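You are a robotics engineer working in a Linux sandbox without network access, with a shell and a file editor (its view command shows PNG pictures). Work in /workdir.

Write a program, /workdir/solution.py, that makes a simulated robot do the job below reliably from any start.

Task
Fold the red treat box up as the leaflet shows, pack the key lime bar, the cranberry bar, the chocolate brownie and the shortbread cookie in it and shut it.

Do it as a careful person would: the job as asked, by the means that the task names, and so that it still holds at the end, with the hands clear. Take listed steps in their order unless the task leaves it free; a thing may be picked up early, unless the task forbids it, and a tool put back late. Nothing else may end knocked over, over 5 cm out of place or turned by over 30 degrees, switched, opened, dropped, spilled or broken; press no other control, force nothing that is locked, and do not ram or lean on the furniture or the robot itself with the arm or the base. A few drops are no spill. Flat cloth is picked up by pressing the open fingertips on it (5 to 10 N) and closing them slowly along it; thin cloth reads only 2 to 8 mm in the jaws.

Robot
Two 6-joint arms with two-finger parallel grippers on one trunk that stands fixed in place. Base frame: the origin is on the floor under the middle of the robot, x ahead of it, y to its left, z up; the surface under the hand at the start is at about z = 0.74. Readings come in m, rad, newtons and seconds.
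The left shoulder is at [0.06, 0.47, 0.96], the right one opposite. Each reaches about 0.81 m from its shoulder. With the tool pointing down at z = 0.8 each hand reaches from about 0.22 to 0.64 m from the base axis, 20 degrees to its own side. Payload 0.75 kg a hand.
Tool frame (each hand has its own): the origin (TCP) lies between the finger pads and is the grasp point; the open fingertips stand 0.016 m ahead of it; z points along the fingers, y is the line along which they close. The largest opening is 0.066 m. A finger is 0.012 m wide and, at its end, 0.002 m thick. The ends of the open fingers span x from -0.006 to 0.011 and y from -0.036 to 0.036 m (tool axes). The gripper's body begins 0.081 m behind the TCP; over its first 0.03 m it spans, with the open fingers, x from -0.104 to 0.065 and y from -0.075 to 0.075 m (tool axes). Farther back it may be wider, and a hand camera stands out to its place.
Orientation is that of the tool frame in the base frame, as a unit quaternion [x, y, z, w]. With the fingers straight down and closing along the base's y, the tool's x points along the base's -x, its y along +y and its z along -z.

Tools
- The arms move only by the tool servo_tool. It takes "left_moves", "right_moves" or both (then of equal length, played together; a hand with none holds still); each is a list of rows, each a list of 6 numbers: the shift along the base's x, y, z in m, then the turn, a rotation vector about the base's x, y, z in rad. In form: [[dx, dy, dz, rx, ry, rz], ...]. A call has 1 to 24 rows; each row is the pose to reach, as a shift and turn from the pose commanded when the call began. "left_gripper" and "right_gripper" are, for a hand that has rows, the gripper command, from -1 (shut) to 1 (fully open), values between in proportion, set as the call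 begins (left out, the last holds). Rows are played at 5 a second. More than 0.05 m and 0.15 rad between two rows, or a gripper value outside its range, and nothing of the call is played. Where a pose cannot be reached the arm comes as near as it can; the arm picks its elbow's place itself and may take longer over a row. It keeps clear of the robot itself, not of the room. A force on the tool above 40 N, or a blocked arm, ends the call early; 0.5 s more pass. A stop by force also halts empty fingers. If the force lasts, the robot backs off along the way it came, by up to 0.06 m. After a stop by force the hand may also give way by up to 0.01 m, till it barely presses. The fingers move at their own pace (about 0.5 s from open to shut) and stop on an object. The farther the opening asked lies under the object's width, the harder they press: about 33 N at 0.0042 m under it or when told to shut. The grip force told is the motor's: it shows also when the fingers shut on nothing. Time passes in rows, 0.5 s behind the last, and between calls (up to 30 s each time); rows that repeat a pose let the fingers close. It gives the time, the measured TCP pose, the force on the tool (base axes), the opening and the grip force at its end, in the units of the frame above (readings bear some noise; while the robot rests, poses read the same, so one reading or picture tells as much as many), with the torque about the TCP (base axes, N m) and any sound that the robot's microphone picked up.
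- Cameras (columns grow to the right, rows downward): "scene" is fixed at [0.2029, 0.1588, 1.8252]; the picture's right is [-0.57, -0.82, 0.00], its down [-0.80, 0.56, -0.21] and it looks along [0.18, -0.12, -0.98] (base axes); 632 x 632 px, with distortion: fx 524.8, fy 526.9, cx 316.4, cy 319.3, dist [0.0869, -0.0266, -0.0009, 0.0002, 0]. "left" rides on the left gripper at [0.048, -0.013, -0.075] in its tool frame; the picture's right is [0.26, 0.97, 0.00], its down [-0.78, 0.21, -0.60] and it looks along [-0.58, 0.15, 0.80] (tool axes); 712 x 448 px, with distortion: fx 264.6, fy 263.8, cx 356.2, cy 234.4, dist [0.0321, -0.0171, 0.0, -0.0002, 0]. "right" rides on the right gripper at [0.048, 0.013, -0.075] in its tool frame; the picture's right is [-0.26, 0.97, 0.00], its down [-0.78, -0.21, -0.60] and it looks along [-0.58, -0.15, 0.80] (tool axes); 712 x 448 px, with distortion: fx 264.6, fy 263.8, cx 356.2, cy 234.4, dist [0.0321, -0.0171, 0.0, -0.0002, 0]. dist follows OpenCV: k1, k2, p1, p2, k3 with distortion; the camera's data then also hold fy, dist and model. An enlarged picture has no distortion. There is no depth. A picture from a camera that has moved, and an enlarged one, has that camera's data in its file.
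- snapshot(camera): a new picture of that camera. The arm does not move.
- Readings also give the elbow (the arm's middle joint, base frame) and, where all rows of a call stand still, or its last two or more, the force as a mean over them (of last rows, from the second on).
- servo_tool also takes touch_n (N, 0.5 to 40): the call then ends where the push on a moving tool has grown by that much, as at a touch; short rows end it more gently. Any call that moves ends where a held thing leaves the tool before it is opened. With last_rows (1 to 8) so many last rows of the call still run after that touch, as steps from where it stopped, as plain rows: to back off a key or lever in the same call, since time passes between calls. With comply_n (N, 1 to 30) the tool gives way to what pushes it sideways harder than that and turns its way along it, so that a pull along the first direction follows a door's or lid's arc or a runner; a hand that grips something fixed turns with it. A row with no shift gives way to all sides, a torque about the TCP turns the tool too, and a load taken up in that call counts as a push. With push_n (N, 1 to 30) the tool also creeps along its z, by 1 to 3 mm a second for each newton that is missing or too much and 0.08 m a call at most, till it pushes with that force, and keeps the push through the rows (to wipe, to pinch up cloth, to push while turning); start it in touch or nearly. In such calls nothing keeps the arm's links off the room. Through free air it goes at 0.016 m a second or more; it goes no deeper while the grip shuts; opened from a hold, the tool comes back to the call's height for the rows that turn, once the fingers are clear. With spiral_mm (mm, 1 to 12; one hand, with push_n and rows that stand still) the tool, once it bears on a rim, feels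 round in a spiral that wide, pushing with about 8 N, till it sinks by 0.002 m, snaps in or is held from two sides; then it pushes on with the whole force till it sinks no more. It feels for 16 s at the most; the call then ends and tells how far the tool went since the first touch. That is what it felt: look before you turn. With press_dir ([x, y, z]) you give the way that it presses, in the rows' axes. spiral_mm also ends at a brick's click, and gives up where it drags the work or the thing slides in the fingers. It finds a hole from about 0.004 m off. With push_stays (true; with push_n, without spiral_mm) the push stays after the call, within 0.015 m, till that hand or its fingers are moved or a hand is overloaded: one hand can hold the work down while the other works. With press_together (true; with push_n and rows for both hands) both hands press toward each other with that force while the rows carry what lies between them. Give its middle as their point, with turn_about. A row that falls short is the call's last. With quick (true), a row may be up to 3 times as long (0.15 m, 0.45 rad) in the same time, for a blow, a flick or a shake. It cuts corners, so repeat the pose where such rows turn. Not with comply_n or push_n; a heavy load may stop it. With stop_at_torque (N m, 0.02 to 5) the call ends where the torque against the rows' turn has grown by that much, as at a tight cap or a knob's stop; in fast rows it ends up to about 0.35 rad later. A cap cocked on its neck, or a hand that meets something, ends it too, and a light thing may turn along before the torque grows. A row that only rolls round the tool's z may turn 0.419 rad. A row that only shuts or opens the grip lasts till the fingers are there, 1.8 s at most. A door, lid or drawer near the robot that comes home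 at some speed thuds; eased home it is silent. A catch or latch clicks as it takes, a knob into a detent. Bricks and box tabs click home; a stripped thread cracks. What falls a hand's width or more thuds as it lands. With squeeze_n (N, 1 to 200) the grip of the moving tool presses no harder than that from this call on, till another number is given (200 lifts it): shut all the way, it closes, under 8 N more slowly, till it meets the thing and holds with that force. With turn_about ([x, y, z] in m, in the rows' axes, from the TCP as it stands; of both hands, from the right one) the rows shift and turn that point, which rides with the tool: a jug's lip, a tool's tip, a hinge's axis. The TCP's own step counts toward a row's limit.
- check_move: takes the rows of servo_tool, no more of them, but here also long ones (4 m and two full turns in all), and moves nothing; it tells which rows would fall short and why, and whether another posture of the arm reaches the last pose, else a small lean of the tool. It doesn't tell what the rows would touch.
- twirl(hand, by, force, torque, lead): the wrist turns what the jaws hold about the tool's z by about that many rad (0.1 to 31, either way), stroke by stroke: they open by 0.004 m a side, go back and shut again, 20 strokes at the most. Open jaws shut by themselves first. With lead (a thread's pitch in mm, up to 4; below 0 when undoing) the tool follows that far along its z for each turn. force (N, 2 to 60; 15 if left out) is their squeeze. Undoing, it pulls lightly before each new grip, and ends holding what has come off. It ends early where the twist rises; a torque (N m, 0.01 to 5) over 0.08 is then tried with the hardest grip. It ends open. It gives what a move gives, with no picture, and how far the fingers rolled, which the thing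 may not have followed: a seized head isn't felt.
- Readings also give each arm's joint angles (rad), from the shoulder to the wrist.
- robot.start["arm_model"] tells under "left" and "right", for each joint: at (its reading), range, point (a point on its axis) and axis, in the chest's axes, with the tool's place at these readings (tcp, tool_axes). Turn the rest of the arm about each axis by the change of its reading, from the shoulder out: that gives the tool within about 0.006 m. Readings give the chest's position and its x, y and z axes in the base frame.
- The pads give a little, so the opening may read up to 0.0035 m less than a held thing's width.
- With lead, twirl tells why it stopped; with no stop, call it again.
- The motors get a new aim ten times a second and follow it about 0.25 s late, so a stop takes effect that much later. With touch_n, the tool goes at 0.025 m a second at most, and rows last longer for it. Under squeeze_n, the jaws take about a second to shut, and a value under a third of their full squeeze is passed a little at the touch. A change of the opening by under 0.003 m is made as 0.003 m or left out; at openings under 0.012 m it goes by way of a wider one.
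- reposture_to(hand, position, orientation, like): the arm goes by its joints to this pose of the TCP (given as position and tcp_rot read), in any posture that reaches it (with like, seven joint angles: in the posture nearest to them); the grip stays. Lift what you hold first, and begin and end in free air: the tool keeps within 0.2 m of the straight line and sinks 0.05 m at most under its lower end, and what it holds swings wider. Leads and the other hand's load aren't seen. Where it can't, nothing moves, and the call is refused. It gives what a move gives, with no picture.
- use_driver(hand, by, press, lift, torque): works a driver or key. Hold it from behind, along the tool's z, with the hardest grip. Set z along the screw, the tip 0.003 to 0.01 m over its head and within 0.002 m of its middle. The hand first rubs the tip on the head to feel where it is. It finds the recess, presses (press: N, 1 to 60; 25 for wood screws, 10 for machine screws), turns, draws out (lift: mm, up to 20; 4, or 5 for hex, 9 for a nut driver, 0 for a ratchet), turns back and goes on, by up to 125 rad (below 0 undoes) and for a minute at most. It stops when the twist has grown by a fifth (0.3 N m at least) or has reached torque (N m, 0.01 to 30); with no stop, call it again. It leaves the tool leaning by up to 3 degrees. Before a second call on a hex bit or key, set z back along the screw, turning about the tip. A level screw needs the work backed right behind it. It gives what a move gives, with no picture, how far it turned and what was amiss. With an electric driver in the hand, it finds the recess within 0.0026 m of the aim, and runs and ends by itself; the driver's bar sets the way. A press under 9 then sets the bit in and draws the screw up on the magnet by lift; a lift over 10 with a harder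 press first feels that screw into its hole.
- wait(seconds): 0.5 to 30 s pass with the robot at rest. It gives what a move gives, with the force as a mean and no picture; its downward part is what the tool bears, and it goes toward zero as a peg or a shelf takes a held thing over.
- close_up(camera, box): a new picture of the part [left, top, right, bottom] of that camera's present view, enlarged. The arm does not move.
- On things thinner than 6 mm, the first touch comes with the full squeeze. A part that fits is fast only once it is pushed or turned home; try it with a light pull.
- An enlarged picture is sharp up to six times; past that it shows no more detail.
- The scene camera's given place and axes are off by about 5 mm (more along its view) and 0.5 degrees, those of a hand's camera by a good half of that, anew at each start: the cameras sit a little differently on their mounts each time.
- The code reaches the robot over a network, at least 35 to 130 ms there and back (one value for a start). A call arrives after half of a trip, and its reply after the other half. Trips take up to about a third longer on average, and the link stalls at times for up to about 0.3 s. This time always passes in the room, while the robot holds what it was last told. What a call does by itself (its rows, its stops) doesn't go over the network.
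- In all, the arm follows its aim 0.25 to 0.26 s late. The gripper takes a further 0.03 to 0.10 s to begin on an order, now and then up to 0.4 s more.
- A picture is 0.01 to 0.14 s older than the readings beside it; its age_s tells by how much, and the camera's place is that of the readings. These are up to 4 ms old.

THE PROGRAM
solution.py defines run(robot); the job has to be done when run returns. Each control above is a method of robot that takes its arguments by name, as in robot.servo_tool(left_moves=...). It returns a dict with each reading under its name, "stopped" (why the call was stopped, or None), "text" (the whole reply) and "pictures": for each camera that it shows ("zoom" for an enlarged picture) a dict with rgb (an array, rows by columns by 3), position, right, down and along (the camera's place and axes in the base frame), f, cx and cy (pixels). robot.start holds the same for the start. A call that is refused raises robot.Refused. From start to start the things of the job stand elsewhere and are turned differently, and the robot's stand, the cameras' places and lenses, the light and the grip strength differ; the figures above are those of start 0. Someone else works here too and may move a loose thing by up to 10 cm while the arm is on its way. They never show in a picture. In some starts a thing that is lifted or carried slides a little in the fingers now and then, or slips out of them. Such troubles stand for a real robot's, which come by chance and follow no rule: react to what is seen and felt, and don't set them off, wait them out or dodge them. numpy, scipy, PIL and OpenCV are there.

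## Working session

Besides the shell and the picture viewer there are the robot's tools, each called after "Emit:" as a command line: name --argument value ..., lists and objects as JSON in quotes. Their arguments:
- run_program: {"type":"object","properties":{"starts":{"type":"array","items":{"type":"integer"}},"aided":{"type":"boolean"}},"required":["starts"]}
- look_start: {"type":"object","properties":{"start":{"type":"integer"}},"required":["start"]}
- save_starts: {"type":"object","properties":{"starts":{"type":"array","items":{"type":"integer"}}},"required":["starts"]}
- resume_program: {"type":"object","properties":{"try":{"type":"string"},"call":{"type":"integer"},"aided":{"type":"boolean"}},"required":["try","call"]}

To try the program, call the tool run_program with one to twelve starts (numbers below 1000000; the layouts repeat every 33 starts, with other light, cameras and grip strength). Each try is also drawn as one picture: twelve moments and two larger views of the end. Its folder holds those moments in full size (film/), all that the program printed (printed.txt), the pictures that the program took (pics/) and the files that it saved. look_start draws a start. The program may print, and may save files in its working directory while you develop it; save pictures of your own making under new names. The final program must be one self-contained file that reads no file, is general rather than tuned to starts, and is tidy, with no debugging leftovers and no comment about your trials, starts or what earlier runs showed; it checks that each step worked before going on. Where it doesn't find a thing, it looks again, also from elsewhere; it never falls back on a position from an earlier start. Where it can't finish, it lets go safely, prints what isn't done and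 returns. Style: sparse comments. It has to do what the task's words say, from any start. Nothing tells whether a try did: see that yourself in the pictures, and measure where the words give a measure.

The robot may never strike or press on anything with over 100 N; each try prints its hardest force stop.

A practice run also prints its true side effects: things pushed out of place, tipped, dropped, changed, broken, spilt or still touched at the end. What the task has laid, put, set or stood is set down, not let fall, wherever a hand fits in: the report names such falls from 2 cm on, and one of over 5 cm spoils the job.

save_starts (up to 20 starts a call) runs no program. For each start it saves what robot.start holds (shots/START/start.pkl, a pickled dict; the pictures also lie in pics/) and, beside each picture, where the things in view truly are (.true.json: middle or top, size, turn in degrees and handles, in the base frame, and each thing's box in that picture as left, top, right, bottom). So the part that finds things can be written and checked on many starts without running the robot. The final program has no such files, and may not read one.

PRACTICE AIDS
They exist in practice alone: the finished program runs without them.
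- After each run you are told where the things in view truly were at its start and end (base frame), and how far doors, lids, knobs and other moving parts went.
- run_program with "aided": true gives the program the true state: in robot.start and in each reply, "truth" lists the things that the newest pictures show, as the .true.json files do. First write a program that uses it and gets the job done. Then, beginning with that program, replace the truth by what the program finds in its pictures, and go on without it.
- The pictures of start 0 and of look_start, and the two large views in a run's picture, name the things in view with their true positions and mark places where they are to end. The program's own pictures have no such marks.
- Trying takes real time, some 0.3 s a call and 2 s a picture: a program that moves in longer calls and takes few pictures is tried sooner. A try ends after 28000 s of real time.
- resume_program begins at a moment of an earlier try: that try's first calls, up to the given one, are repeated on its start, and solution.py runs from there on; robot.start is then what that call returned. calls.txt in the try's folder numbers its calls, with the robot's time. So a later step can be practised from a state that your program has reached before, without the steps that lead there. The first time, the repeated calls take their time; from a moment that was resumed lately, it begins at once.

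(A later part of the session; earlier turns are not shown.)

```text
truly, at the start (base frame, m): red treat box middle [0.399, 0.095, 0.741], turned -174.0 degrees; key lime bar middle [0.644, 0.307, 0.749], turned -168.0 degrees; red treat box inside top [0.4, 0.094, 0.743], turned -174.0 degrees; cranberry bar middle [0.483, 0.35, 0.749], turned 171.0 degrees; chocolate brownie middle [0.627, 0.401, 0.749], turned 119.0 degrees; shortbread cookie middle [0.599, -0.368, 0.749], turned 83.0 degrees; red treat box right back ear middle [0.301, -0.021, 0.741], turned to 0.0 degrees (shut 90.0, open 0.0); red treat box right side middle [0.289, 0.084, 0.741], turned to 0.0 degrees (shut 90.0, open 0.0); red treat box right lid wing middle [0.322, -0.123, 0.741], turned to 0.0 degrees (shut 90.0, open 0.0); red treat box back wall middle [0.411, -0.01, 0.741], turned to -0.0 degrees (shut 90.0, open 0.0); red treat box left front ear middle [0.498, 0.214, 0.741], turned to -0.0 degrees (shut 90.0, open 0.0); red treat box inner wall middle [0.383, 0.255, 0.741], turned to 0.0 degrees (shut 90.0, open 0.0); red treat box wall top middle [0.385, 0.228, 0.741], turned to -0.0 degrees (shut 90.0, open 0.0); red treat box lid middle [0.421, -0.11, 0.741], turned to 0.0 degrees (shut 90.0, open 0.0); red treat box front wall middle [0.388, 0.201, 0.741], turned to -0.0 degrees (shut 90.0, open 0.0); red treat box right front ear middle [0.278, 0.191, 0.741], turned to -0.0 degrees (shut 90.0, open 0.0)
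truly, at the end (base frame, m): red treat box middle [0.425, 0.074, 0.785], turned -179.0 degrees; key lime bar middle [0.644, 0.307, 0.749], turned -168.0 degrees; red treat box inside top [0.425, 0.072, 0.785], turned -179.0 degrees; cranberry bar middle [0.483, 0.35, 0.749], turned 171.0 degrees; chocolate brownie middle [0.627, 0.401, 0.749], turned 119.0 degrees; shortbread cookie middle [0.599, -0.368, 0.749], turned 83.0 degrees; red treat box front wall middle [0.424, 0.131, 0.849], turned to 89.4 degrees (shut 90.0, open 0.0); red treat box wall top middle [0.424, 0.115, 0.867], turned to 93.6 degrees (shut 90.0, open 0.0); red treat box right front ear middle [0.367, 0.127, 0.847], turned to 89.6 degrees (shut 90.0, open 0.0); red treat box inner wall middle [0.424, 0.125, 0.845], turned to 85.5 degrees (shut 90.0, open 0.0); red treat box left front ear middle [0.481, 0.129, 0.846], turned to 89.6 degrees (shut 90.0, open 0.0); red treat box lid flap middle [0.428, -0.214, 0.747], turned to 16.3 degrees (shut 90.0, open 0.0); red treat box right side middle [0.338, 0.06, 0.805], turned to 89.7 degrees (shut 90.0, open 0.0); red treat box left side middle [0.511, 0.063, 0.805], turned to 91.4 degrees (shut 90.0, open 0.0); red treat box lid middle [0.427, -0.119, 0.742], turned to -0.2 degrees (shut 90.0, open 0.0); red treat box right lid wing middle [0.327, -0.124, 0.742], turned to 0.6 degrees (shut 90.0, open 0.0)
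truly, parts that move: red treat box right back ear turns from 90 (shut) to 0 (open) degrees: 0 at the start, -48.4 to 158.5 on the way, 91.3 at the end; red treat box right side turns from 90 (shut) to 0 (open) degrees: 0 at the start, 0 to 151.7 on the way, 89.7 at the end; red treat box right lid wing turns from 90 (shut) to 0 (open) degrees: 0 at the start, 0 to 0.7 on the way, 0.6 at the end; red treat box back wall turns from 90 (shut) to 0 (open) degrees: -0 at the start, -0.9 to 40 on the way, 32.4 at the end; red treat box left front ear turns from 90 (shut) to 0 (open) degrees: -0 at the start, -72.3 to 145.9 on the way, 89.6 at the end; red treat box inner wall turns from 90 (shut) to 0 (open) degrees: 0 at the start, 0 to 107.4 on the way, 85.5 at the end; red treat box wall top turns from 90 (shut) to 0 (open) degrees: -0 at the start, -4.1 to 98.2 on the way, 93.6 at the end; red treat box lid turns from 90 (shut) to 0 (open) degrees: 0 at the start, -1 to 14 on the way, -0.2 at the end
STOPPED fold_lid could not prise up the near wing

start 11: the program ran to its end; ended at 1036 s after 535 calls; force stops 0; side effects: none; picture: runs/073_start11/film.png
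truly, at the start (base frame, m): red treat box middle [0.379, 0.093, 0.741], turned -179.0 degrees; key lime bar middle [0.712, 0.385, 0.749], turned -25.0 degrees; red treat box inside top [0.379, 0.091, 0.743], turned -179.0 degrees; cranberry bar middle [0.489, 0.364, 0.749], turned 27.0 degrees; chocolate brownie middle [0.611, 0.322, 0.749], turned -14.0 degrees; shortbread cookie middle [0.481, -0.405, 0.749], turned 127.0 degrees; red treat box back wall middle [0.381, -0.013, 0.741], turned to -0.0 degrees (shut 90.0, open 0.0); red treat box right back ear middle [0.27, -0.014, 0.741], turned to 0.0 degrees (shut 90.0, open 0.0); red treat box lid middle [0.383, -0.113, 0.741], turned to 0.0 degrees (shut 90.0, open 0.0); red treat box right lid wing middle [0.282, -0.118, 0.741], turned to 0.0 degrees (shut 90.0, open 0.0); red treat box inner wall middle [0.375, 0.253, 0.741], turned to 0.0 degrees (shut 90.0, open 0.0); red treat box right side middle [0.268, 0.091, 0.741], turned to -0.0 degrees (shut 90.0, open 0.0); red treat box left front ear middle [0.487, 0.203, 0.741], turned to -0.0 degrees (shut 90.0, open 0.0); red treat box left back ear middle [0.491, -0.01, 0.741], turned to 0.0 degrees (shut 90.0, open 0.0); red treat box wall top middle [0.376, 0.226, 0.741], turned to -0.0 degrees (shut 90.0, open 0.0); red treat box front wall middle [0.377, 0.199, 0.741], turned to -0.0 degrees (shut 90.0, open 0.0)
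truly, at the end (base frame, m): red treat box middle [0.42, 0.094, 0.741], turned -178.0 degrees; key lime bar middle [0.458, 0.12, 0.752], turned -89.0 degrees; red treat box inside top [0.42, 0.093, 0.743], turned -178.0 degrees; cranberry bar middle [0.38, 0.123, 0.752], turned 91.0 degrees; chocolate brownie middle [0.455, 0.051, 0.752], turned 1.0 degrees; shortbread cookie middle [0.386, 0.05, 0.752], turned -111.0 degrees; red treat box wall top middle [0.418, 0.173, 0.789], turned to 94.8 degrees (shut 90.0, open 0.0); red treat box front wall middle [0.418, 0.176, 0.766], turned to 89.5 degrees (shut 90.0, open 0.0); red treat box inner wall middle [0.418, 0.169, 0.765], turned to 84.3 degrees (shut 90.0, open 0.0); red treat box right front ear middle [0.361, 0.171, 0.765], turned to 89.6 degrees (shut 90.0, open 0.0); red treat box lid flap middle [0.418, 0.165, 0.769], turned to 86.7 degrees (shut 90.0, open 0.0); red treat box left front ear middle [0.475, 0.174, 0.765], turned to 89.6 degrees (shut 90.0, open 0.0); flashlight battery middle [0.546, 0.58, 0.889], turned -90.0 degrees; red treat box lid middle [0.42, 0.087, 0.789], turned to 92.9 degrees (shut 90.0, open 0.0); red treat box right lid wing middle [0.339, 0.088, 0.771], turned to 93.2 degrees (shut 90.0, open 0.0); red treat box right side middle [0.334, 0.092, 0.766], turned to 90.3 degrees (shut 90.0, open 0.0)
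truly, parts that move: red treat box back wall turns from 90 (shut) to 0 (open) degrees: -0 at the start, -1.2 to 90.5 on the way, 87.4 at the end; red treat box right back ear turns from 90 (shut) to 0 (open) degrees: 0 at the start, -55.1 to 156.6 on the way, 89.4 at the end; red treat box lid turns from 90 (shut) to 0 (open) degrees: 0 at the start, -1 to 93 on the way, 92.9 at the end; red treat box right lid wing turns from 90 (shut) to 0 (open) degrees: 0 at the start, 0 to 157.5 on the way, 93.2 at the end; red treat box inner wall turns from 90 (shut) to 0 (open) degrees: 0 at the start, 0 to 110.2 on the way, 84.3 at the end; red treat box right side turns from 90 (shut) to 0 (open) degrees: -0 at the start, -0 to 153.6 on the way, 90.3 at the end; red treat box left front ear turns from 90 (shut) to 0 (open) degrees: -0 at the start, -72.5 to 146.9 on the way, 89.6 at the end; red treat box left back ear turns from 90 (shut) to 0 (open) degrees: 0 at the start, -72.5 to 152.1 on the way, 89.5 at the end
DONE shut c535 t1036

start 16: the program ran to its end; ended at 1011 s after 548 calls; force stops 0; side effects: none; picture: runs/073_start16/film.png
truly, at the start (base frame, m): red treat box middle [0.424, 0.048, 0.741], turned 170.0 degrees; key lime bar middle [0.355, 0.351, 0.749], turned 153.0 degrees; red treat box inside top [0.423, 0.046, 0.743], turned 170.0 degrees; cranberry bar middle [0.52, 0.352, 0.749], turned -73.0 degrees; chocolate brownie middle [0.462, 0.434, 0.749], turned 91.0 degrees; shortbread cookie middle [0.597, -0.221, 0.749], turned 15.0 degrees; red treat box right back ear middle [0.297, -0.037, 0.741], turned to 0.0 degrees (shut 90.0, open 0.0); red treat box right side middle [0.315, 0.067, 0.741], turned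 to 0.0 degrees (shut 90.0, open 0.0); red treat box back wall middle [0.405, -0.057, 0.741], turned to -0.0 degrees (shut 90.0, open 0.0); red treat box right lid wing middle [0.288, -0.141, 0.741], turned to 0.0 degrees (shut 90.0, open 0.0); red treat box right front ear middle [0.333, 0.173, 0.741], turned to -0.0 degrees (shut 90.0, open 0.0); red treat box lid middle [0.388, -0.156, 0.741], turned to 0.0 degrees (shut 90.0, open 0.0); red treat box inner wall middle [0.451, 0.205, 0.741], turned to 0.0 degrees (shut 90.0, open 0.0); red treat box front wall middle [0.442, 0.152, 0.741], turned to -0.0 degrees (shut 90.0, open 0.0); red treat box wall top middle [0.447, 0.179, 0.741], turned to -0.0 degrees (shut 90.0, open 0.0); red treat box left back ear middle [0.514, -0.075, 0.741], turned to 0.0 degrees (shut 90.0, open 0.0)
truly, at the end (base frame, m): red treat box middle [0.415, 0.102, 0.741], turned -180.0 degrees; key lime bar middle [0.453, 0.124, 0.752], turned 88.0 degrees; red treat box inside top [0.415, 0.1, 0.743], turned -180.0 degrees; cranberry bar middle [0.375, 0.126, 0.752], turned -89.0 degrees; chocolate brownie middle [0.449, 0.062, 0.752], turned -90.0 degrees; shortbread cookie middle [0.378, 0.061, 0.752], turned 77.0 degrees; red treat box wall top middle [0.414, 0.18, 0.789], turned to 94.9 degrees (shut 90.0, open 0.0); red treat box front wall middle [0.414, 0.183, 0.766], turned to 89.4 degrees (shut 90.0, open 0.0); red treat box lid flap middle [0.414, 0.172, 0.773], turned to 87.8 degrees (shut 90.0, open 0.0); red treat box inner wall middle [0.414, 0.176, 0.765], turned to 84.3 degrees (shut 90.0, open 0.0); red treat box right front ear middle [0.357, 0.18, 0.766], turned to 89.6 degrees (shut 90.0, open 0.0); red treat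 box left front ear middle [0.472, 0.181, 0.765], turned to 89.6 degrees (shut 90.0, open 0.0); red treat box lid middle [0.415, 0.094, 0.791], turned to 91.6 degrees (shut 90.0, open 0.0); red treat box right lid wing middle [0.335, 0.097, 0.772], turned to 95.8 degrees (shut 90.0, open 0.0); red treat box right side middle [0.328, 0.101, 0.766], turned to 89.8 degrees (shut 90.0, open 0.0); red treat box left lid wing middle [0.496, 0.099, 0.772], turned to 94.5 degrees (shut 90.0, open 0.0)
truly, parts that move: red treat box right back ear turns from 90 (shut) to 0 (open) degrees: 0 at the start, -47.4 to 156.3 on the way, 90.3 at the end; red treat box right side turns from 90 (shut) to 0 (open) degrees: 0 at the start, 0 to 151.4 on the way, 89.8 at the end; red treat box back wall turns from 90 (shut) to 0 (open) degrees: -0 at the start, -1.1 to 90.5 on the way, 87.4 at the end; red treat box right lid wing turns from 90 (shut) to 0 (open) degrees: 0 at the start, 0 to 161.5 on the way, 95.8 at the end; red treat box right front ear turns from 90 (shut) to 0 (open) degrees: -0 at the start, -47.5 to 149.4 on the way, 89.6 at the end; red treat box lid turns from 90 (shut) to 0 (open) degrees: 0 at the start, -0.9 to 91.6 on the way, 91.6 at the end; red treat box inner wall turns from 90 (shut) to 0 (open) degrees: 0 at the start, -0.1 to 110.3 on the way, 84.3 at the end; red treat box front wall turns from 90 (shut) to 0 (open) degrees: -0 at the start, -1.4 to 90.6 on the way, 89.4 at the end
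pack the chocolate brownie: the chocolate brownie is no longer seen in its place
DONE shut c548 t1010

start 23: the program ran to its end; ended at 1091 s after 588 calls; force stops 0; side effects: none; picture: runs/073_start23/film.png
truly, at the start (base frame, m): red treat box middle [0.409, 0.093, 0.741], turned 166.0 degrees; key lime bar middle [0.37, 0.394, 0.749], turned 153.0 degrees; red treat box inside top [0.409, 0.091, 0.743], turned 166.0 degrees; cranberry bar middle [0.494, 0.35, 0.749], turned -139.0 degrees; chocolate brownie middle [0.679, 0.306, 0.749], turned 147.0 degrees; shortbread cookie middle [0.488, -0.385, 0.749], turned 28.0 degrees; red treat box inner wall middle [0.448, 0.248, 0.741], turned to 0.0 degrees (shut 90.0, open 0.0); red treat box back wall middle [0.384, -0.01, 0.741], turned to -0.0 degrees (shut 90.0, open 0.0); red treat box wall top middle [0.441, 0.222, 0.741], turned to -0.0 degrees (shut 90.0, open 0.0); red treat box lid middle [0.359, -0.107, 0.741], turned to 0.0 degrees (shut 90.0, open 0.0); red treat box right back ear middle [0.277, 0.017, 0.741], turned to 0.0 degrees (shut 90.0, open 0.0); red treat box right lid wing middle [0.261, -0.086, 0.741], turned to 0.0 degrees (shut 90.0, open 0.0); red treat box front wall middle [0.435, 0.196, 0.741], turned to -0.0 degrees (shut 90.0, open 0.0); red treat box right front ear middle [0.328, 0.224, 0.741], turned to -0.0 degrees (shut 90.0, open 0.0); red treat box left lid wing middle [0.456, -0.135, 0.741], turned to 0.0 degrees (shut 90.0, open 0.0); red treat box left back ear middle [0.491, -0.036, 0.741], turned to 0.0 degrees (shut 90.0, open 0.0)
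truly, at the end (base frame, m): red treat box middle [0.429, 0.082, 0.784], turned -179.0 degrees; key lime bar middle [0.37, 0.394, 0.749], turned 153.0 degrees; red treat box inside top [0.429, 0.079, 0.785], turned -179.0 degrees; cranberry bar middle [0.494, 0.35, 0.749], turned -139.0 degrees; chocolate brownie middle [0.679, 0.306, 0.749], turned 147.0 degrees; shortbread cookie middle [0.488, -0.385, 0.749], turned 28.0 degrees; red treat box front wall middle [0.428, 0.139, 0.848], turned to 89.4 degrees (shut 90.0, open 0.0); red treat box right front ear middle [0.371, 0.135, 0.846], turned to 89.6 degrees (shut 90.0, open 0.0); red treat box wall top middle [0.428, 0.124, 0.866], turned to 94.5 degrees (shut 90.0, open 0.0); red treat box inner wall middle [0.428, 0.133, 0.844], turned to 84.6 degrees (shut 90.0, open 0.0); red treat box left front ear middle [0.486, 0.137, 0.846], turned to 89.6 degrees (shut 90.0, open 0.0); red treat box lid flap middle [0.434, -0.208, 0.747], turned to 16.1 degrees (shut 90.0, open 0.0); red treat box right side middle [0.343, 0.068, 0.805], turned to 89.7 degrees (shut 90.0, open 0.0); red treat box left side middle [0.516, 0.071, 0.805], turned to 89.9 degrees (shut 90.0, open 0.0); red treat box lid middle [0.432, -0.112, 0.742], turned to -0.2 degrees (shut 90.0, open 0.0); red treat box right lid wing middle [0.332, -0.117, 0.742], turned to 0.4 degrees (shut 90.0, open 0.0)
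truly, parts that move: red treat box inner wall turns from 90 (shut) to 0 (open) degrees: 0 at the start, 0 to 108.4 on the way, 84.6 at the end; red treat box back wall turns from 90 (shut) to 0 (open) degrees: -0 at the start, -1 to 39.1 on the way, 31.7 at the end; red treat box wall top turns from 90 (shut) to 0 (open) degrees: -0 at the start, -3.4 to 98.5 on the way, 94.5 at the end; red treat box lid turns from 90 (shut) to 0 (open) degrees: 0 at the start, -0.9 to 13.8 on the way, -0.2 at the end; red treat box right back ear turns from 90 (shut) to 0 (open) degrees: 0 at the start, -41.6 to 157.8 on the way, 90.8 at the end; red treat box right lid wing turns from 90 (shut) to 0 (open) degrees: 0 at the start, 0 to 0.7 on the way, 0.4 at the end; red treat box front wall turns from 90 (shut) to 0 (open) degrees: -0 at the start, -1.4 to 90.6 on the way, 89.4 at the end; red treat box right front ear turns from 90 (shut) to 0 (open) degrees: -0 at the start, -41.6 to 148.9 on the way, 89.6 at the end
STOPPED fold_lid could not prise up the near wing

start 14: the program ran to its end; ended at 1111 s after 592 calls; force stops 0; side effects: none; picture: runs/073_start14/film.png
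truly, at the start (base frame, m): red treat box middle [0.421, 0.036, 0.741], turned 144.0 degrees; key lime bar middle [0.351, 0.366, 0.749], turned -80.0 degrees; red treat box inside top [0.42, 0.035, 0.743], turned 144.0 degrees; cranberry bar middle [0.495, 0.357, 0.749], turned 48.0 degrees; chocolate brownie middle [0.58, 0.312, 0.749], turned 80.0 degrees; shortbread cookie middle [0.495, -0.264, 0.749], turned 81.0 degrees; red treat box back wall middle [0.36, -0.05, 0.741], turned to -0.0 degrees (shut 90.0, open 0.0); red treat box right back ear middle [0.27, 0.015, 0.741], turned to 0.0 degrees (shut 90.0, open 0.0); red treat box right side middle [0.331, 0.1, 0.741], turned to 0.0 degrees (shut 90.0, open 0.0); red treat box lid middle [0.301, -0.132, 0.741], turned to -0.0 degrees (shut 90.0, open 0.0); red treat box right front ear middle [0.394, 0.188, 0.741], turned to -0.0 degrees (shut 90.0, open 0.0); red treat box right lid wing middle [0.218, -0.076, 0.741], turned to 0.0 degrees (shut 90.0, open 0.0); red treat box left back ear middle [0.45, -0.114, 0.741], turned to 0.0 degrees (shut 90.0, open 0.0); red treat box left side middle [0.511, -0.028, 0.741], turned to 0.0 degrees (shut 90.0, open 0.0); flashlight battery middle [0.546, 0.53, 0.889], turned -90.0 degrees; red treat box front wall middle [0.483, 0.122, 0.741], turned to -0.0 degrees (shut 90.0, open 0.0)
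truly, at the end (base frame, m): red treat box middle [0.408, 0.094, 0.741], turned -179.0 degrees; key lime bar middle [0.445, 0.121, 0.752], turned -89.0 degrees; red treat box inside top [0.409, 0.092, 0.743], turned -179.0 degrees; shortbread cookie middle [0.375, 0.052, 0.752], turned 82.0 degrees; red treat box wall top middle [0.407, 0.172, 0.789], turned to 94.8 degrees (shut 90.0, open 0.0); red treat box front wall middle [0.407, 0.175, 0.766], turned to 89.4 degrees (shut 90.0, open 0.0); red treat box inner wall middle [0.407, 0.168, 0.765], turned to 84.4 degrees (shut 90.0, open 0.0); red treat box lid flap middle [0.407, 0.164, 0.768], turned to 86.5 degrees (shut 90.0, open 0.0); flashlight battery middle [0.546, 0.53, 0.889], turned -90.0 degrees; red treat box right front ear middle [0.349, 0.171, 0.766], turned to 89.6 degrees (shut 90.0, open 0.0); red treat box left front ear middle [0.463, 0.173, 0.765], turned to 89.6 degrees (shut 90.0, open 0.0); red treat box lid middle [0.409, 0.087, 0.789], turned to 93.1 degrees (shut 90.0, open 0.0); red treat box right lid wing middle [0.328, 0.088, 0.77], turned to 94.9 degrees (shut 90.0, open 0.0); red treat box right side middle [0.322, 0.092, 0.766], turned to 89.8 degrees (shut 90.0, open 0.0); red treat box left lid wing middle [0.489, 0.091, 0.77], turned to 95.2 degrees (shut 90.0, open 0.0); red treat box left side middle [0.494, 0.096, 0.766], turned to 91.4 degrees (shut 90.0, open 0.0)
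truly, parts that move: red treat box back wall turns from 90 (shut) to 0 (open) degrees: -0 at the start, -1.3 to 90.5 on the way, 87.5 at the end; red treat box right back ear turns from 90 (shut) to 0 (open) degrees: 0 at the start, -48.2 to 157.1 on the way, 90.6 at the end; red treat box right side turns from 90 (shut) to 0 (open) degrees: 0 at the start, 0 to 151.7 on the way, 89.8 at the end; red treat box lid turns from 90 (shut) to 0 (open) degrees: -0 at the start, -1 to 93.1 on the way, 93.1 at the end; red treat box right front ear turns from 90 (shut) to 0 (open) degrees: -0 at the start, -48.2 to 153.3 on the way, 89.6 at the end; red treat box right lid wing turns from 90 (shut) to 0 (open) degrees: 0 at the start, 0 to 159.9 on the way, 94.9 at the end; red treat box left back ear turns from 90 (shut) to 0 (open) degrees: 0 at the start, -73.9 to 153.7 on the way, 90 at the end; red treat box left side turns from 90 (shut) to 0 (open) degrees: 0 at the start, 0 to 159.5 on the way, 91.4 at the end
DONE shut c592 t1111

start 19: the program ran to its end; ended at 1046 s after 535 calls; force stops 0; side effects: none; picture: runs/073_start19/film.png
truly, at the start (base frame, m): red treat box middle [0.457, 0.092, 0.741], turned -180.0 degrees; key lime bar middle [0.484, 0.434, 0.749], turned 30.0 degrees; red treat box inside top [0.457, 0.09, 0.743], turned -180.0 degrees; cranberry bar middle [0.418, 0.356, 0.749], turned -8.0 degrees; chocolate brownie middle [0.532, 0.346, 0.749], turned -82.0 degrees; shortbread cookie middle [0.397, -0.318, 0.749], turned -47.0 degrees; red treat box right back ear middle [0.346, -0.013, 0.741], turned to 0.0 degrees (shut 90.0, open 0.0); red treat box right lid wing middle [0.356, -0.118, 0.741],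 turned to 0.0 degrees (shut 90.0, open 0.0); red treat box right side middle [0.346, 0.092, 0.741], turned to 0.0 degrees (shut 90.0, open 0.0); red treat box back wall middle [0.457, -0.014, 0.741], turned to -0.0 degrees (shut 90.0, open 0.0); red treat box right front ear middle [0.346, 0.199, 0.741], turned to -0.0 degrees (shut 90.0, open 0.0); red treat box lid middle [0.457, -0.114, 0.741], turned to 0.0 degrees (shut 90.0, open 0.0); red treat box inner wall middle [0.456, 0.252, 0.741], turned to 0.0 degrees (shut 90.0, open 0.0); red treat box wall top middle [0.456, 0.225, 0.741], turned to -0.0 degrees (shut 90.0, open 0.0); red treat box front wall middle [0.457, 0.198, 0.741], turned to -0.0 degrees (shut 90.0, open 0.0); red treat box lid flap middle [0.457, -0.21, 0.741], turned to 0.0 degrees (shut 90.0, open 0.0)
truly, at the end (base frame, m): red treat box middle [0.42, 0.103, 0.741], turned 179.0 degrees; key lime bar middle [0.457, 0.128, 0.752], turned -90.0 degrees; red treat box inside top [0.42, 0.101, 0.743], turned 179.0 degrees; cranberry bar middle [0.381, 0.129, 0.752], turned -93.0 degrees; chocolate brownie middle [0.451, 0.062, 0.752], turned -90.0 degrees; shortbread cookie middle [0.385, 0.063, 0.752], turned -47.0 degrees; red treat box wall top middle [0.421, 0.181, 0.789], turned to 94.8 degrees (shut 90.0, open 0.0); red treat box front wall middle [0.421, 0.185, 0.766], turned to 89.4 degrees (shut 90.0, open 0.0); red treat box right front ear middle [0.364, 0.182, 0.766], turned to 89.6 degrees (shut 90.0, open 0.0); red treat box lid flap middle [0.421, 0.173, 0.771], turned to 87.3 degrees (shut 90.0, open 0.0); red treat box inner wall middle [0.421, 0.178, 0.765], turned to 84.3 degrees (shut 90.0, open 0.0); red treat box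 left front ear middle [0.478, 0.18, 0.766], turned to 89.6 degrees (shut 90.0, open 0.0); red treat box lid middle [0.42, 0.096, 0.79], turned to 92.3 degrees (shut 90.0, open 0.0); flashlight battery middle [0.546, 0.58, 0.889], turned -90.0 degrees; red treat box right lid wing middle [0.339, 0.1, 0.772], turned to 95.3 degrees (shut 90.0, open 0.0); red treat box right side middle [0.333, 0.104, 0.766], turned to 89.8 degrees (shut 90.0, open 0.0)
truly, parts that move: red treat box right back ear turns from 90 (shut) to 0 (open) degrees: 0 at the start, -40.3 to 157.8 on the way, 90.2 at the end; red treat box right lid wing turns from 90 (shut) to 0 (open) degrees: 0 at the start, 0 to 160.9 on the way, 95.3 at the end; red treat box right side turns from 90 (shut) to 0 (open) degrees: 0 at the start, 0 to 149.6 on the way, 89.8 at the end; red treat box back wall turns from 90 (shut) to 0 (open) degrees: -0 at the start, -1.3 to 90.5 on the way, 87.4 at the end; red treat box right front ear turns from 90 (shut) to 0 (open) degrees: -0 at the start, -40.4 to 149.6 on the way, 89.6 at the end; red treat box lid turns from 90 (shut) to 0 (open) degrees: 0 at the start, -0.9 to 92.3 on the way, 92.3 at the end; red treat box inner wall turns from 90 (shut) to 0 (open) degrees: 0 at the start, -0.1 to 109.7 on the way, 84.3 at the end; red treat box wall top turns from 90 (shut) to 0 (open) degrees: -0 at the start, -1.5 to 98.2 on the way, 94.8 at the end
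DONE shut c535 t1046

start 26: the program ran to its end; ended at 1018 s after 548 calls; force stops 0; side effects: none; picture: runs/073_start26/film.png
truly, at the start (base frame, m): red treat box middle [0.455, 0.048, 0.741], turned -180.0 degrees; key lime bar middle [0.584, 0.413, 0.749], turned 76.0 degrees; red treat box inside top [0.455, 0.046, 0.743], turned -180.0 degrees; cranberry bar middle [0.376, 0.361, 0.749], turned -111.0 degrees; chocolate brownie middle [0.532, 0.327, 0.749], turned -143.0 degrees; shortbread cookie middle [0.614, -0.303, 0.749], turned -97.0 degrees; red treat box inner wall middle [0.454, 0.208, 0.741], turned to 0.0 degrees (shut 90.0, open 0.0); red treat box right front ear middle [0.344, 0.155, 0.741], turned to -0.0 degrees (shut 90.0, open 0.0); red treat box wall top middle [0.454, 0.181, 0.741], turned to -0.0 degrees (shut 90.0, open 0.0); red treat box front wall middle [0.454, 0.154, 0.741], turned to -0.0 degrees (shut 90.0, open 0.0); red treat box right back ear middle [0.345, -0.058, 0.741], turned to 0.0 degrees (shut 90.0, open 0.0); flashlight battery middle [0.546, 0.58, 0.889], turned -90.0 degrees; red treat box right side middle [0.344, 0.047, 0.741], turned to 0.0 degrees (shut 90.0, open 0.0); red treat box right lid wing middle [0.356, -0.162, 0.741], turned to 0.0 degrees (shut 90.0, open 0.0); red treat box back wall middle [0.455, -0.058, 0.741], turned to -0.0 degrees (shut 90.0, open 0.0); red treat box left front ear middle [0.565, 0.156, 0.741], turned to -0.0 degrees (shut 90.0, open 0.0)
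truly, at the end (base frame, m): red treat box middle [0.414, 0.095, 0.741], turned -177.0 degrees; key lime bar middle [0.447, 0.122, 0.752], turned 93.0 degrees; red treat box inside top [0.414, 0.093, 0.743], turned -177.0 degrees; cranberry bar middle [0.372, 0.119, 0.752], turned -86.0 degrees; chocolate brownie middle [0.447, 0.057, 0.752], turned -177.0 degrees; shortbread cookie middle [0.379, 0.05, 0.752], turned -95.0 degrees; red treat box wall top middle [0.41, 0.173, 0.789], turned to 94.7 degrees (shut 90.0, open 0.0); red treat box front wall middle [0.409, 0.176, 0.766], turned to 89.4 degrees (shut 90.0, open 0.0); red treat box lid flap middle [0.41, 0.165, 0.771], turned to 87.5 degrees (shut 90.0, open 0.0); red treat box inner wall middle [0.41, 0.169, 0.765], turned to 84.4 degrees (shut 90.0, open 0.0); red treat box right front ear middle [0.352, 0.17, 0.766], turned to 89.6 degrees (shut 90.0, open 0.0); red treat box left front ear middle [0.466, 0.176, 0.765], turned to 89.6 degrees (shut 90.0, open 0.0); red treat box lid middle [0.414, 0.088, 0.79], turned to 92.0 degrees (shut 90.0, open 0.0); red treat box right lid wing middle [0.333, 0.087, 0.772], turned to 94.0 degrees (shut 90.0, open 0.0); red treat box right side middle [0.327, 0.09, 0.766], turned to 89.8 degrees (shut 90.0, open 0.0); red treat box left lid wing middle [0.494, 0.095, 0.772], turned to 96.6 degrees (shut 90.0, open 0.0)
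truly, parts that move: red treat box inner wall turns from 90 (shut) to 0 (open) degrees: 0 at the start, 0 to 109 on the way, 84.4 at the end; red treat box right front ear turns from 90 (shut) to 0 (open) degrees: -0 at the start, -50.2 to 150 on the way, 89.6 at the end; red treat box wall top turns from 90 (shut) to 0 (open) degrees: -0 at the start, -2.1 to 98.7 on the way, 94.7 at the end; red treat box front wall turns from 90 (shut) to 0 (open) degrees: -0 at the start, -0.6 to 90.6 on the way, 89.4 at the end; red treat box right back ear turns from 90 (shut) to 0 (open) degrees: 0 at the start, -50.1 to 157.5 on the way, 89.4 at the end; red treat box right side turns from 90 (shut) to 0 (open) degrees: 0 at the start, 0 to 152.2 on the way, 89.8 at the end; red treat box right lid wing turns from 90 (shut) to 0 (open) degrees: 0 at the start, 0 to 159.4 on the way, 94 at the end; red treat box back wall turns from 90 (shut) to 0 (open) degrees: -0 at the start, -1.3 to 90.5 on the way, 87.3 at the end
pack the chocolate brownie: the chocolate brownie is no longer seen in its place
DONE shut c548 t1018
```

```bash
cd /workdir; for s in 7 10 23 29 2 11; do echo == $s; awk '/STAND THE BACK WALL UP/{f=1} f' runs/073_start$s/dev.txt | grep -v '^\[ck' | head -12 | cut -c1-190; done; ls runs/073_start7 runs/073_start7/pics | head -30
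```

```text
== 7
c371 t679 STAND THE BACK WALL UP
c371 t679 PRISE UP THE FLAP
    prise flap True 59/11/29 59/10/24 59/10/27 59/15/29 54/12/29 52/13/29 41/5/10
   c386 t711 box(-8,-9,2.3) mm0.026 [95,95|0,0] ns=91 fs=90 nfe=90 ffe=90 front=90 top=80 inner=99 flap=13 err(1,-1,-0.0)
   c403 t747 box(-8,-13,2.5) mm0.045 [95,95|0,40] ns=91 fs=90 nfe=90 ffe=90 front=89 top=95 inner=84 flap=18 err(1,-1,-0.3)
    gauge back 39
c403 t747 PRISE UP THE FAR WING
c403 t747 TIP THE BOX ONTO ITS LID
   c411 t760 box(-8,-10,2.4) mm0.041 [95,95|0,30] ns=91 fs=90 nfe=90 ffe=90 front=89 top=95 inner=84 lid=-2 flap=17 err(1,-2,-0.1)
c411 t760 SLIDE THE BOX INTO PLACE
   c420 t772 box(-7,-7,2.6) mm0.034 [95,95|0,33] ns=91 fs=90 nfe=90 ffe=90 front=89 top=95 inner=84 lid=-2 flap=17 err(1,-1,-0.4)
   c428 t784 box(-7,-4,2.9) mm0.034 [95,95|0,31] ns=91 nfe=90 ffe=90 front=89 top=95 inner=84 lid=-2 flap=17 err(1,-0,0.3)
== 10
c277 t502 STAND THE BACK WALL UP
c277 t502 PRISE UP THE FLAP
    prise flap True 59/10/27 59/10/26 59/10/28 59/12/29 48/12/26 48/12/27 41/4/10
   c293 t537 box(-6,-11,3.6) mm0.027 [95,95|0,0] ns=90 fs=92 nfe=90 ffe=90 front=90 top=80 inner=98 flap=12 err(-1,-1,-0.1)
   c310 t573 box(-6,-12,3.7) mm0.047 [95,95|0,40] ns=90 fs=92 nfe=90 ffe=90 front=89 top=94 inner=85 flap=17 err(-0,0,-0.3)
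    gauge back 39
c310 t573 PRISE UP THE FAR WING
c310 t573 TIP THE BOX ONTO ITS LID
   c318 t587 box(-7,-13,3.6) mm0.030 [95,95|34,0] ns=90 fs=92 nfe=90 ffe=90 front=89 top=94 inner=85 flap=17 err(0,2,-0.2) tilt33
    prise far wing True 60/10/26 60/10/14 60/10/26 60/13/25 56/14/28 56/14/28 39/3/26
   c333 t618 box(-10,-13,2.8) mm0.032 [95,95|33,0] ns=90 fs=92 nfe=90 ffe=90 front=89 top=94 inner=85 flap=17 err(0,2,-0.4) tilt33
c333 t618 PRISE UP THE NEAR WING
== 23
c298 t554 STAND THE BACK WALL UP
c298 t554 PRISE UP THE FLAP
    prise flap True 58/10/25 58/10/23 58/10/30 58/13/30 49/12/29 48/13/28 41/6/11
   c313 t588 box(1,-10,-1.5) mm0.027 [95,95|0,0] ns=90 fs=90 nfe=90 ffe=90 front=90 top=81 inner=98 flap=12 err(-1,-1,0.6)
   c328 t624 box(2,-15,-1.2) mm0.038 [95,95|0,39] ns=90 fs=90 nfe=90 ffe=90 front=89 top=95 inner=84 flap=17 err(-1,-2,0.3)
    gauge back 39
c328 t624 PRISE UP THE FAR WING
c328 t624 TIP THE BOX ONTO ITS LID
   c336 t637 box(2,-16,-1.3) mm0.028 [95,95|33,0] ns=90 fs=90 nfe=90 ffe=90 front=89 top=95 inner=84 flap=17 err(-0,1,0.3) tilt33
    prise far wing False 62/10/27 61/9/15 61/10/26 61/13/26 41/0/31 37/0/32 39/3/28
   c351 t670 box(-1,-16,-1.4) mm0.029 [95,95|33,0] ns=90 fs=90 nfe=90 ffe=90 front=89 top=95 inner=84 flap=17 fw=9 err(0,1,0.4) tilt33
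c351 t670 SLIDE THE BOX INTO PLACE
== 29
c450 t796 STAND THE BACK WALL UP
c450 t796 PRISE UP THE FLAP
    prise flap True 58/10/23 58/10/22 58/10/27 58/13/27 50/11/27 46/13/28 41/7/10
   c464 t829 box(-5,-6,-1.4) mm0.038 [95,95|0,0] ns=91 nfe=90 ffe=90 front=90 top=80 inner=99 flap=14 err(-0,0,-0.2)
   c479 t864 box(-4,-10,-2.1) mm0.040 [95,95|0,39] ns=91 nfe=90 ffe=90 front=89 top=95 inner=84 flap=16 err(-0,0,0.5)
    gauge back 39
c479 t864 PRISE UP THE FAR WING
c479 t864 TIP THE BOX ONTO ITS LID
   c487 t877 box(-4,-8,-2.1) mm0.034 [95,95|0,31] ns=91 nfe=90 ffe=90 front=89 top=95 inner=84 lid=-2 flap=16 err(-0,-0,-0.5)
   c495 t890 box(-4,-4,-2.3) mm0.033 [95,95|0,29] ns=91 nfe=90 ffe=90 front=89 top=95 inner=84 lid=-2 flap=15 err(-0,1,-0.3)
   c503 t903 box(-4,-1,-2.5) mm0.034 [95,95|0,29] ns=91 nfe=90 ffe=90 front=89 top=95 inner=84 lid=-2 flap=15 err(0,0,-0.2)
   c511 t916 box(-5,1,-2.4) mm0.032 [95,95|0,28] ns=91 nfe=90 ffe=90 front=89 top=95 inner=84 lid=-2 flap=15 err(0,0,-0.2)
== 2
c289 t536 STAND THE BACK WALL UP
c289 t536 PRISE UP THE FLAP
    prise flap True 58/10/25 57/9/24 57/9/28 57/16/28 51/10/28 43/13/28 42/7/10
   c304 t570 box(1,-3,2.9) mm0.026 [95,95|0,0] ns=90 fs=92 nfe=90 ffe=90 front=90 top=81 inner=98 flap=14 err(-0,-0,0.3)
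   c319 t605 box(1,-3,2.9) mm0.038 [95,95|0,40] ns=90 fs=92 nfe=90 ffe=90 front=89 top=95 inner=84 flap=15 err(0,-0,0.3)
    gauge back 39
c319 t605 PRISE UP THE FAR WING
c319 t605 TIP THE BOX ONTO ITS LID
   c327 t619 box(1,-2,2.8) mm0.028 [95,95|33,0] ns=90 fs=92 nfe=90 ffe=90 front=89 top=95 inner=84 flap=15 err(-0,1,0.4) tilt33
    prise far wing False 61/10/25 60/9/14 60/10/26 60/15/26 56/11/26 37/0/24 40/2/25
   c343 t653 box(-1,-2,2.0) mm0.027 [95,95|33,0] ns=90 fs=92 nfe=90 ffe=90 front=89 top=95 inner=84 flap=15 err(1,-0,0.3) tilt33
    prise far wing True 58/10/24 58/10/14 58/10/24 57/16/27 50/11/22 42/10/22 42/10/23
== 11
c289 t537 STAND THE BACK WALL UP
c289 t537 PRISE UP THE FLAP
    prise flap True 57/13/23 57/12/22 57/12/28 57/14/27 51/11/28 46/13/28 43/7/12
   c304 t570 box(-14,-7,1.8) mm0.028 [95,95|0,0] ns=91 fs=92 nfe=90 ffe=90 front=90 top=80 inner=99 flap=15 err(1,0,0.5)
   c321 t607 box(-15,-9,2.4) mm0.040 [95,95|0,39] ns=91 nfe=90 ffe=90 front=89 top=95 inner=84 flap=16 err(1,-1,-0.1)
    gauge back 39
c321 t607 PRISE UP THE FAR WING
c321 t607 TIP THE BOX ONTO ITS LID
   c329 t621 box(-14,-10,2.5) mm0.027 [95,95|33,0] ns=91 fs=92 nfe=90 ffe=90 front=89 top=95 inner=84 flap=16 err(0,1,0.8) tilt33
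    prise far wing True 62/11/24 61/10/13 61/12/25 61/15/25 56/11/23 44/10/23 43/8/22
   c344 t652 box(-10,-6,0.9) mm0.028 [95,95|34,0] ns=91 fs=91 nfe=90 ffe=90 front=90 top=95 inner=84 flap=16 err(0,2,0.4) tilt34
c344 t652 PRISE UP THE NEAR WING
runs/073_start7:
calls.txt
ck_100.pkl
ck_114.pkl
ck_183.pkl
ck_197.pkl
ck_217.pkl
ck_238.pkl
ck_261.pkl
ck_284.pkl
ck_315.pkl
ck_341.pkl
ck_371.pkl
ck_403.pkl
ck_411.pkl
ck_428.pkl
ck_463.pkl
ck_479.pkl
ck_514.pkl
ck_530.pkl
ck_565.pkl
ck_574.pkl
ck_590.pkl
ck_62.pkl
ck_625.pkl
ck_634.pkl
ck_658.pkl
ck_685.pkl
ck_694.pkl
ck_718.pkl
```

```bash
cd /workdir && cat tools/trace.py; sed -n 1,200p lib/dev.py | cut -c1-220 | head -90
```

```text
"""tools/trace.py RUN CK c0 c1 [hand]: tip positions in the box frame after each call"""
import sys; sys.path.insert(0,'/workdir/tools')
from lib import *
run,ck,c0,c1=sys.argv[1:3]+[int(sys.argv[3]),int(sys.argv[4])]
d=pickle.load(open(f'/workdir/runs/{run}/ck_{ck}.pkl','rb')); L=pickle.load(open(f'/workdir/runs/{run}/log.pkl','rb'))
A={}
for h,v in d['arms'].items(): a=A[h]=Arm.__new__(Arm); a.__dict__.update(v)
box=Box(*d['box'][1:]); first=int(os.environ.get("FIRST",0))
for i,(name,kw,r) in enumerate(L):
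    n=first+i+1
    for h,a in A.items():
        if c0<=n<=c1 and a.name+'_position' in r and (a.name+'_moves' in kw or kw.get('hand')==a.name or name=='wait') and h in (sys.argv[5:] or [h]):
            a.update(r); p=a.actual(); w=a.opening
            print(n,h,name[:5],len(kw.get(a.name+'_moves',[])),f'w{w*1000:.1f}',box.local(p.p-p.R[:,1]*w/2).round(0),box.local(p.p+p.R[:,1]*w/2).round(0) if w>0.002 else '','F',(a.felt@box.R).round(0),r.get('heard') or '',(r.get('stopped') or '')[:40])


# ---- dev only
import pickle, sys, os, time, traceback
np.set_printoptions(precision=4, suppress=True, linewidth=200)
LOG = []; VIEWS = []; J = []
TRUE = {'near side':'right side','far side':'left side','near front ear':'right front ear','far front ear':'left front ear','near back ear':'right back ear','far back ear':'left back ear','front':'front wall','top':'wall
def sh(n): return ''.join(w[0] for w in n.split()) if ' ' in n else n
def out(*a):
    with open('dev.txt', 'a') as f: _print(*a, file=f)
_print = print
def print(*a): _print(*a); out('   !!', *a)
class Spy:
    def __init__(s, robot):
        s.robot = robot; s.start = robot.start; s.Refused = robot.Refused; s.n = 0; s.off = np.zeros(3); s.dyaw = 0; s.truth = {}; s.clock = robot.start.get('clock', 0); s.note(robot.start)
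    def note(s, r):
        s.clock = r.get('clock', s.clock)
        for t in r.get('truth') or []: s.truth[t['name']] = dict(t, n=s.n)
    def __getattr__(s, name):
        def call(**kw):
            try: r = getattr(s.robot, name)(**kw)
            except s.Refused as e: out('   refused', name, str(e)[:150]); raise
            s.n += 1; s.note(r)
            if r.get('heard') or r.get('stopped'): out(f'   c{s.n} t{s.clock:.0f}', r.get('heard') or '', r.get('stopped') or '')
            LOG.append((name, kw, {k: v for k, v in r.items() if k != 'pictures'})); return r
        return call
def save(): pickle.dump(LOG, open('log.pkl', 'wb')); pickle.dump(VIEWS, open('views.pkl', 'wb'))
def pack_(v):
    if isinstance(v, Box): return ('Box', v.p, v.R, dict(v.angles))
    if isinstance(v, Treat): return ('Treat', v.name, v.p, v.yaw)
    return v
def checkpoint(j, name):
    spy = j.body.robot
    pickle.dump(dict(box=pack_(j.box), treats=[pack_(t) for t in j.treats.values()], arms={h: a.__dict__ for h, a in j.body.arms.items()}, n=spy.n, off=spy.off, dyaw=spy.dyaw, clicks=j.body.clicks, table=j.table, extra={
def restore(robot, run, name):
    d = pickle.load(open(f'/workdir/runs/{run}/ck_{name}.pkl', 'rb')); spy = Spy(robot); spy.n, spy.off, spy.dyaw = d['n'], d['off'], d['dyaw']
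    j = Job.__new__(Job); j.packed = set(); j.blind = []; j.__dict__.update(d.get('extra', {})); j.box = Box(*d['box'][1:]); j.treats = {t[1]: Treat(*t[1:]) for t in d['treats']}; j.views = []; j.table = d['table']
    j.body = b = Body.__new__(Body); b.robot = spy; b.arms = {}; b.reply = robot.start; b.clicks = d['clicks']
    for h, v in d['arms'].items(): a = b.arms[dict(left='front', right='rear').get(h, h)] = Arm.__new__(Arm); a.__dict__.update(v)
    J[:] = [j]; j.views = [j.view(h) for h in HANDS]; return j
def ang(j, n, age=2):
    spy = j.body.robot; m = TRUE[n]
    if j.body['front'].name == 'right': m = m.replace('right', 'L').replace('left', 'right').replace('L', 'left')
    t = spy.truth.get('red treat box ' + m); return t['now'] if t and t['n'] > spy.n - age else np.nan
def tr(j, age=2):
    spy = j.body.robot; o = ' '.join(f"{sh(n)}={ang(j,n,age):.0f}" for n in TRUE if abs(ang(j,n,age)) > 1.5); t = spy.truth.get('red treat box')
    if t and t['n'] > spy.n - age:
        e = j.box.local(np.array(t['centre']) + spy.off) - j.box.local(j.box.frames()['floor'][1]); o += f" err({e[0]:.0f},{e[1]:.0f},{(t['yaw'] + spy.dyaw - np.degrees(j.box.yaw) + 180) % 360 - 180:.1f})" + (f" tilt{t['
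    return o
def loc(j, h, f=0): a = j.body[h].actual(); return j.box.local(a.p + f*a.R[:,1]*j.body[h].opening/2).round(0)
def zm(j, x=0, y=0, size=0.33, z=0):
    sc = J[1] if len(J) > 1 else J.append(View(j.body.look('scene'))) or J[1]
    P = j.box.at(x, y, z); c = sc.project(P); w = sc.picture['f'] * size / 2 / np.linalg.norm(P - sc.p)
    return j.view('scene', np.clip([c[0]-w, c[1]-w, c[0]+w, c[1]+w], 0, 631))
def say(j, tag, h, look=True):
    a = j.body[h]
    if look: zm(j, 0, 40, 0.45, 30)
    out('    ', tag, f'w{a.opening*1000:.1f}', loc(j,h), 'e', ((a.actual().p-a.goal().p)@j.box.R*1000).round(0), 'F', (a.felt@j.box.R).round(0), tr(j, 1))
def hook_(cls, name, after):
    f = getattr(cls, name)
    def g(s, *a, **k):
        r = f(s, *a, **k)
        try: after(s, r, *a, **k)
        except RuntimeError: raise
        except Exception as e: out('hook error', name, repr(e))
        return r
    setattr(cls, name, g)
_take = Body.take
def take(b, reply): b.reply = reply; _take(b, reply)
Body.take = take
def stamp(j): return f'c{j.body.robot.n} t{j.body.robot.clock:.0f}'
def _view(j, v, camera, part=None):
    spy = j.body.robot; VIEWS.append(dict(n=spy.n, camera=camera, p=v.p.copy(), R=v.R.copy(), lens={k: x for k, x in v.picture.items() if k != 'rgb'}, box=pack_(j.box), who=sys._getframe(2).f_code.co_name, truth={k: t fo
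def _locate(j, r, *a):
    spy = j.body.robot; t = spy.truth.get('red treat box')
    if t and not spy.off.any(): spy.off = j.box.p - t['centre']; spy.dyaw = np.degrees(j.box.yaw) - t['yaw']; out('  offset', spy.off)
    d = j.place.local(j.box.p); out('  ', stamp(j), f'box({d[0]:.0f},{d[1]:.0f},{np.degrees(j.box.yaw)-180:.1f}) mm{mismatch(j.views, j.box):.3f} [{j.box.angles["near side"]:.0f},{j.box.angles["far side"]:.0f}|{j.box.ang
    if t and t['n'] > spy.n - 2 and np.linalg.norm((np.array(t['centre']) + spy.off - j.box.frames()['floor'][1])[:2]) > 0.02: out('   MISLOCATED')
hook_(Bench, 'view', _view); hook_(Bench, 'locate', _locate)
hook_(Bench, 'survey', lambda j, r: out(stamp(j), 'survey', j.box.p, np.degrees(j.box.yaw).round(1)))
hook_(Bench, 'calibrate', lambda j, r, h: out(stamp(j), 'calibrate', h, r, CAL[0].round(1), np.degrees(j.body[h].offsets).round(1), (j.body[h].shift * 1000).round(0)))
CAL = [np.zeros(0)]; hook_(Arm, 'calibrate', lambda a, r, s: CAL.__setitem__(0, r))
_gauge = gauge
def gauge(views, box, name, low, high):
    r = _gauge(views, box, name, low, high); out('    gauge', sh(name), r); return r
_seam = gauge_ear
def gauge_ear(views, box, name):
    r = _seam(views, box, name); out('    seam', sh(name), r[0], f'{r[1]:.2f}'); return r
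_find = find_treat
def find_treat(view, name, box, *a, **k):
```

```bash
cd /workdir && python3 tools/trace.py 073_start7 371 386 420 rear; sed -n '386,412p' runs/073_start7/calls.txt | cut -c1-150; echo; awk '/STAND THE BACK WALL UP/{f=1} f' runs/073_start10/dev.txt | grep -v '^\[ck' | sed -n '12,60p' | cut -c1-170
```

```text
390 rear servo 1 w63.8 [ -3. 449. 211.] [ 61. 446. 211.] F [-5. -1. -1.]  
391 rear repos 0 w63.8 [  2. 320.  69.] [  2. 263.  99.] F [-0.  1.  2.]  
392 rear servo 8 w64.2 [ -1. 308.   0.] [ -2. 251.  31.] F [8. 7. 6.]  
393 rear servo 24 w63.8 [ -1. 148. 212.] [ -2. 106. 260.] F [ 9.  6. -1.]  
394 rear servo 10 w63.7 [ -1.  36. 220.] [ -2.  -1. 272.] F [10. 10. -1.]  
395 rear wait 0 w63.8 [ -2.  34. 220.] [ -2.  -2. 273.] F [ 9.  8. -0.]  
396 rear servo 17 w63.8 [ -1. 301. 202.] [ -2. 251. 241.] F [ 0.  0. -5.]  
400 rear repos 0 w63.8 [ -4. 450. 211.] [ 60. 446. 211.] F [-8. -2. -1.]  
401 rear servo 1 w63.8 [ -4. 451. 211.] [ 60. 448. 211.] F [-7. -3. -0.]  
404 rear servo 1 w0.0 [ 28. 450. 211.]  F [-7. -2.  0.]  
405 rear repos 0 w0.0 [ -1. 192. 210.]  F [11. 10. -3.]  
406 rear servo 20 w0.0 [ -3. 254.  16.]  F [-1. -2.  2.]  
407 rear servo 6 w0.0 [ -5. 257. 107.]  F [ 1. -0. -4.]  
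408 rear repos 0 w0.0 [ 27. 449. 211.]  F [-8. -3.  0.]  
409 rear servo 1 w65.9 [ -4. 451. 210.] [ 61. 448. 211.] F [-9. -3.  1.]  
386 710.8 s snapshot
387 712.5 s servo_tool
388 714.9 s reposture_to
389 716.8 s servo_tool
390 717.6 s servo_tool
391 719.3 s reposture_to
392 721.5 s servo_tool
393 726.9 s servo_tool
394 729.5 s servo_tool
395 735.1 s wait
396 739.1 s servo_tool
397 741.0 s servo_tool
398 743.3 s reposture_to
399 744.5 s servo_tool
400 746.3 s reposture_to
401 747.1 s servo_tool
402 747.1 s snapshot
403 747.2 s snapshot
404 749.4 s servo_tool
405 751.2 s reposture_to
406 755.8 s servo_tool
407 757.5 s servo_tool
408 758.9 s reposture_to
409 760.0 s servo_tool
410 760.1 s snapshot
411 760.2 s snapshot
412 761.8 s servo_tool

c333 t618 PRISE UP THE NEAR WING
    prise near wing False 63/10/32 45/1/18 43/0/26 39/2/26 36/0/34 36/0/35 38/0/10
   c347 t643 box(-11,-14,3.1) mm0.031 [95,95|33,0] ns=90 fs=92 nfe=90 ffe=90 front=89 top=94 inner=85 flap=17 err(0,1,0.4) tilt33
c347 t643 SLIDE THE BOX INTO PLACE
   c361 t667 box(-8,-6,1.5) mm0.028 [95,95|33,0] ns=90 fs=92 nfe=90 ffe=90 front=89 top=94 inner=85 flap=17 err(-1,1,-0.1) tilt33
    prise near wing False 65/10/30 50/0/20 43/1/25 39/2/24 36/0/33 36/0/33 38/0/12
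   c375 t692 box(-9,-8,1.8) mm0.029 [95,95|33,0] ns=90 fs=92 nfe=90 ffe=90 front=89 top=94 inner=85 flap=17 err(-1,1,-0.4) tilt33
c375 t692 SLIDE THE BOX INTO PLACE
   c389 t715 box(-6,-5,1.3) mm0.029 [95,95|33,0] ns=90 fs=92 nfe=90 ffe=90 front=89 top=94 inner=85 flap=17 err(-1,1,0.1) tilt33
    prise near wing False 65/10/31 52/0/20 43/0/25 40/2/24 36/0/34 36/0/34 39/0/11
   c405 t742 box(-7,-5,1.5) mm0.028 [95,95|33,0] ns=90 fs=91 nfe=90 ffe=90 front=89 top=94 inner=85 flap=17 err(-1,1,-0.1) tilt33
c405 t742 SLIDE THE BOX INTO PLACE
   c419 t765 box(1,-3,1.2) mm0.028 [95,95|33,0] ns=90 fs=91 nfe=90 ffe=90 front=89 top=94 inner=85 flap=17 err(-0,1,0.2) tilt33
    prise near wing False 65/10/29 48/0/20 43/1/25 40/2/24 37/0/32 37/0/32 39/0/11
   c434 t792 box(-1,-4,1.4) mm0.028 [95,95|33,0] ns=90 fs=91 nfe=90 ffe=90 front=89 top=94 inner=85 flap=16 err(-1,0,0.0) tilt33
    prise near wing False 63/10/28 47/0/21 43/0/27 39/1/25 36/0/33 37/0/33 39/0/11
   c449 t819 box(-2,-5,1.6) mm0.029 [95,95|33,0] ns=90 fs=91 nfe=90 ffe=90 front=89 top=94 inner=85 flap=16 err(-0,0,-0.2) tilt33
c449 t819 SLIDE THE BOX INTO PLACE
   c463 t842 box(-4,-3,0.7) mm0.028 [95,95|33,0] ns=90 fs=91 nfe=90 ffe=90 front=89 top=94 inner=85 flap=16 err(-1,1,-0.3) tilt33
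    prise near wing False 64/10/29 45/1/19 42/0/28 39/1/26 37/0/35 37/0/34 39/0/11
   c478 t869 box(-4,-4,1.0) mm0.028 [95,95|32,0] ns=90 fs=91 nfe=90 ffe=90 front=89 top=94 inner=85 flap=16 err(-0,0,-0.6) tilt32
    prise near wing False 63/10/30 43/1/19 43/0/26 39/2/24 36/0/33 36/0/34 38/0/10
   c492 t894 box(-5,-6,1.2) mm0.029 [95,95|32,0] ns=90 fs=91 nfe=90 ffe=90 front=89 top=94 inner=86 flap=16 err(-0,0,0.2) tilt32
c492 t894 SLIDE THE BOX INTO PLACE
   c506 t918 box(-5,-5,1.0) mm0.028 [95,95|32,0] ns=90 fs=91 nfe=90 ffe=90 front=89 top=94 inner=86 flap=16 err(-0,0,-0.5) tilt32
    prise near wing False 64/10/28 45/0/19 42/0/28 40/1/26 37/0/33 36/0/34 39/0/10
   c521 t945 box(-5,-5,1.2) mm0.029 [95,95|32,0] ns=90 fs=91 nfe=90 ffe=90 front=89 top=94 inner=86 flap=16 err(-1,0,0.2) tilt32
   !! STOPPED fold_lid could not prise up the near wing
```

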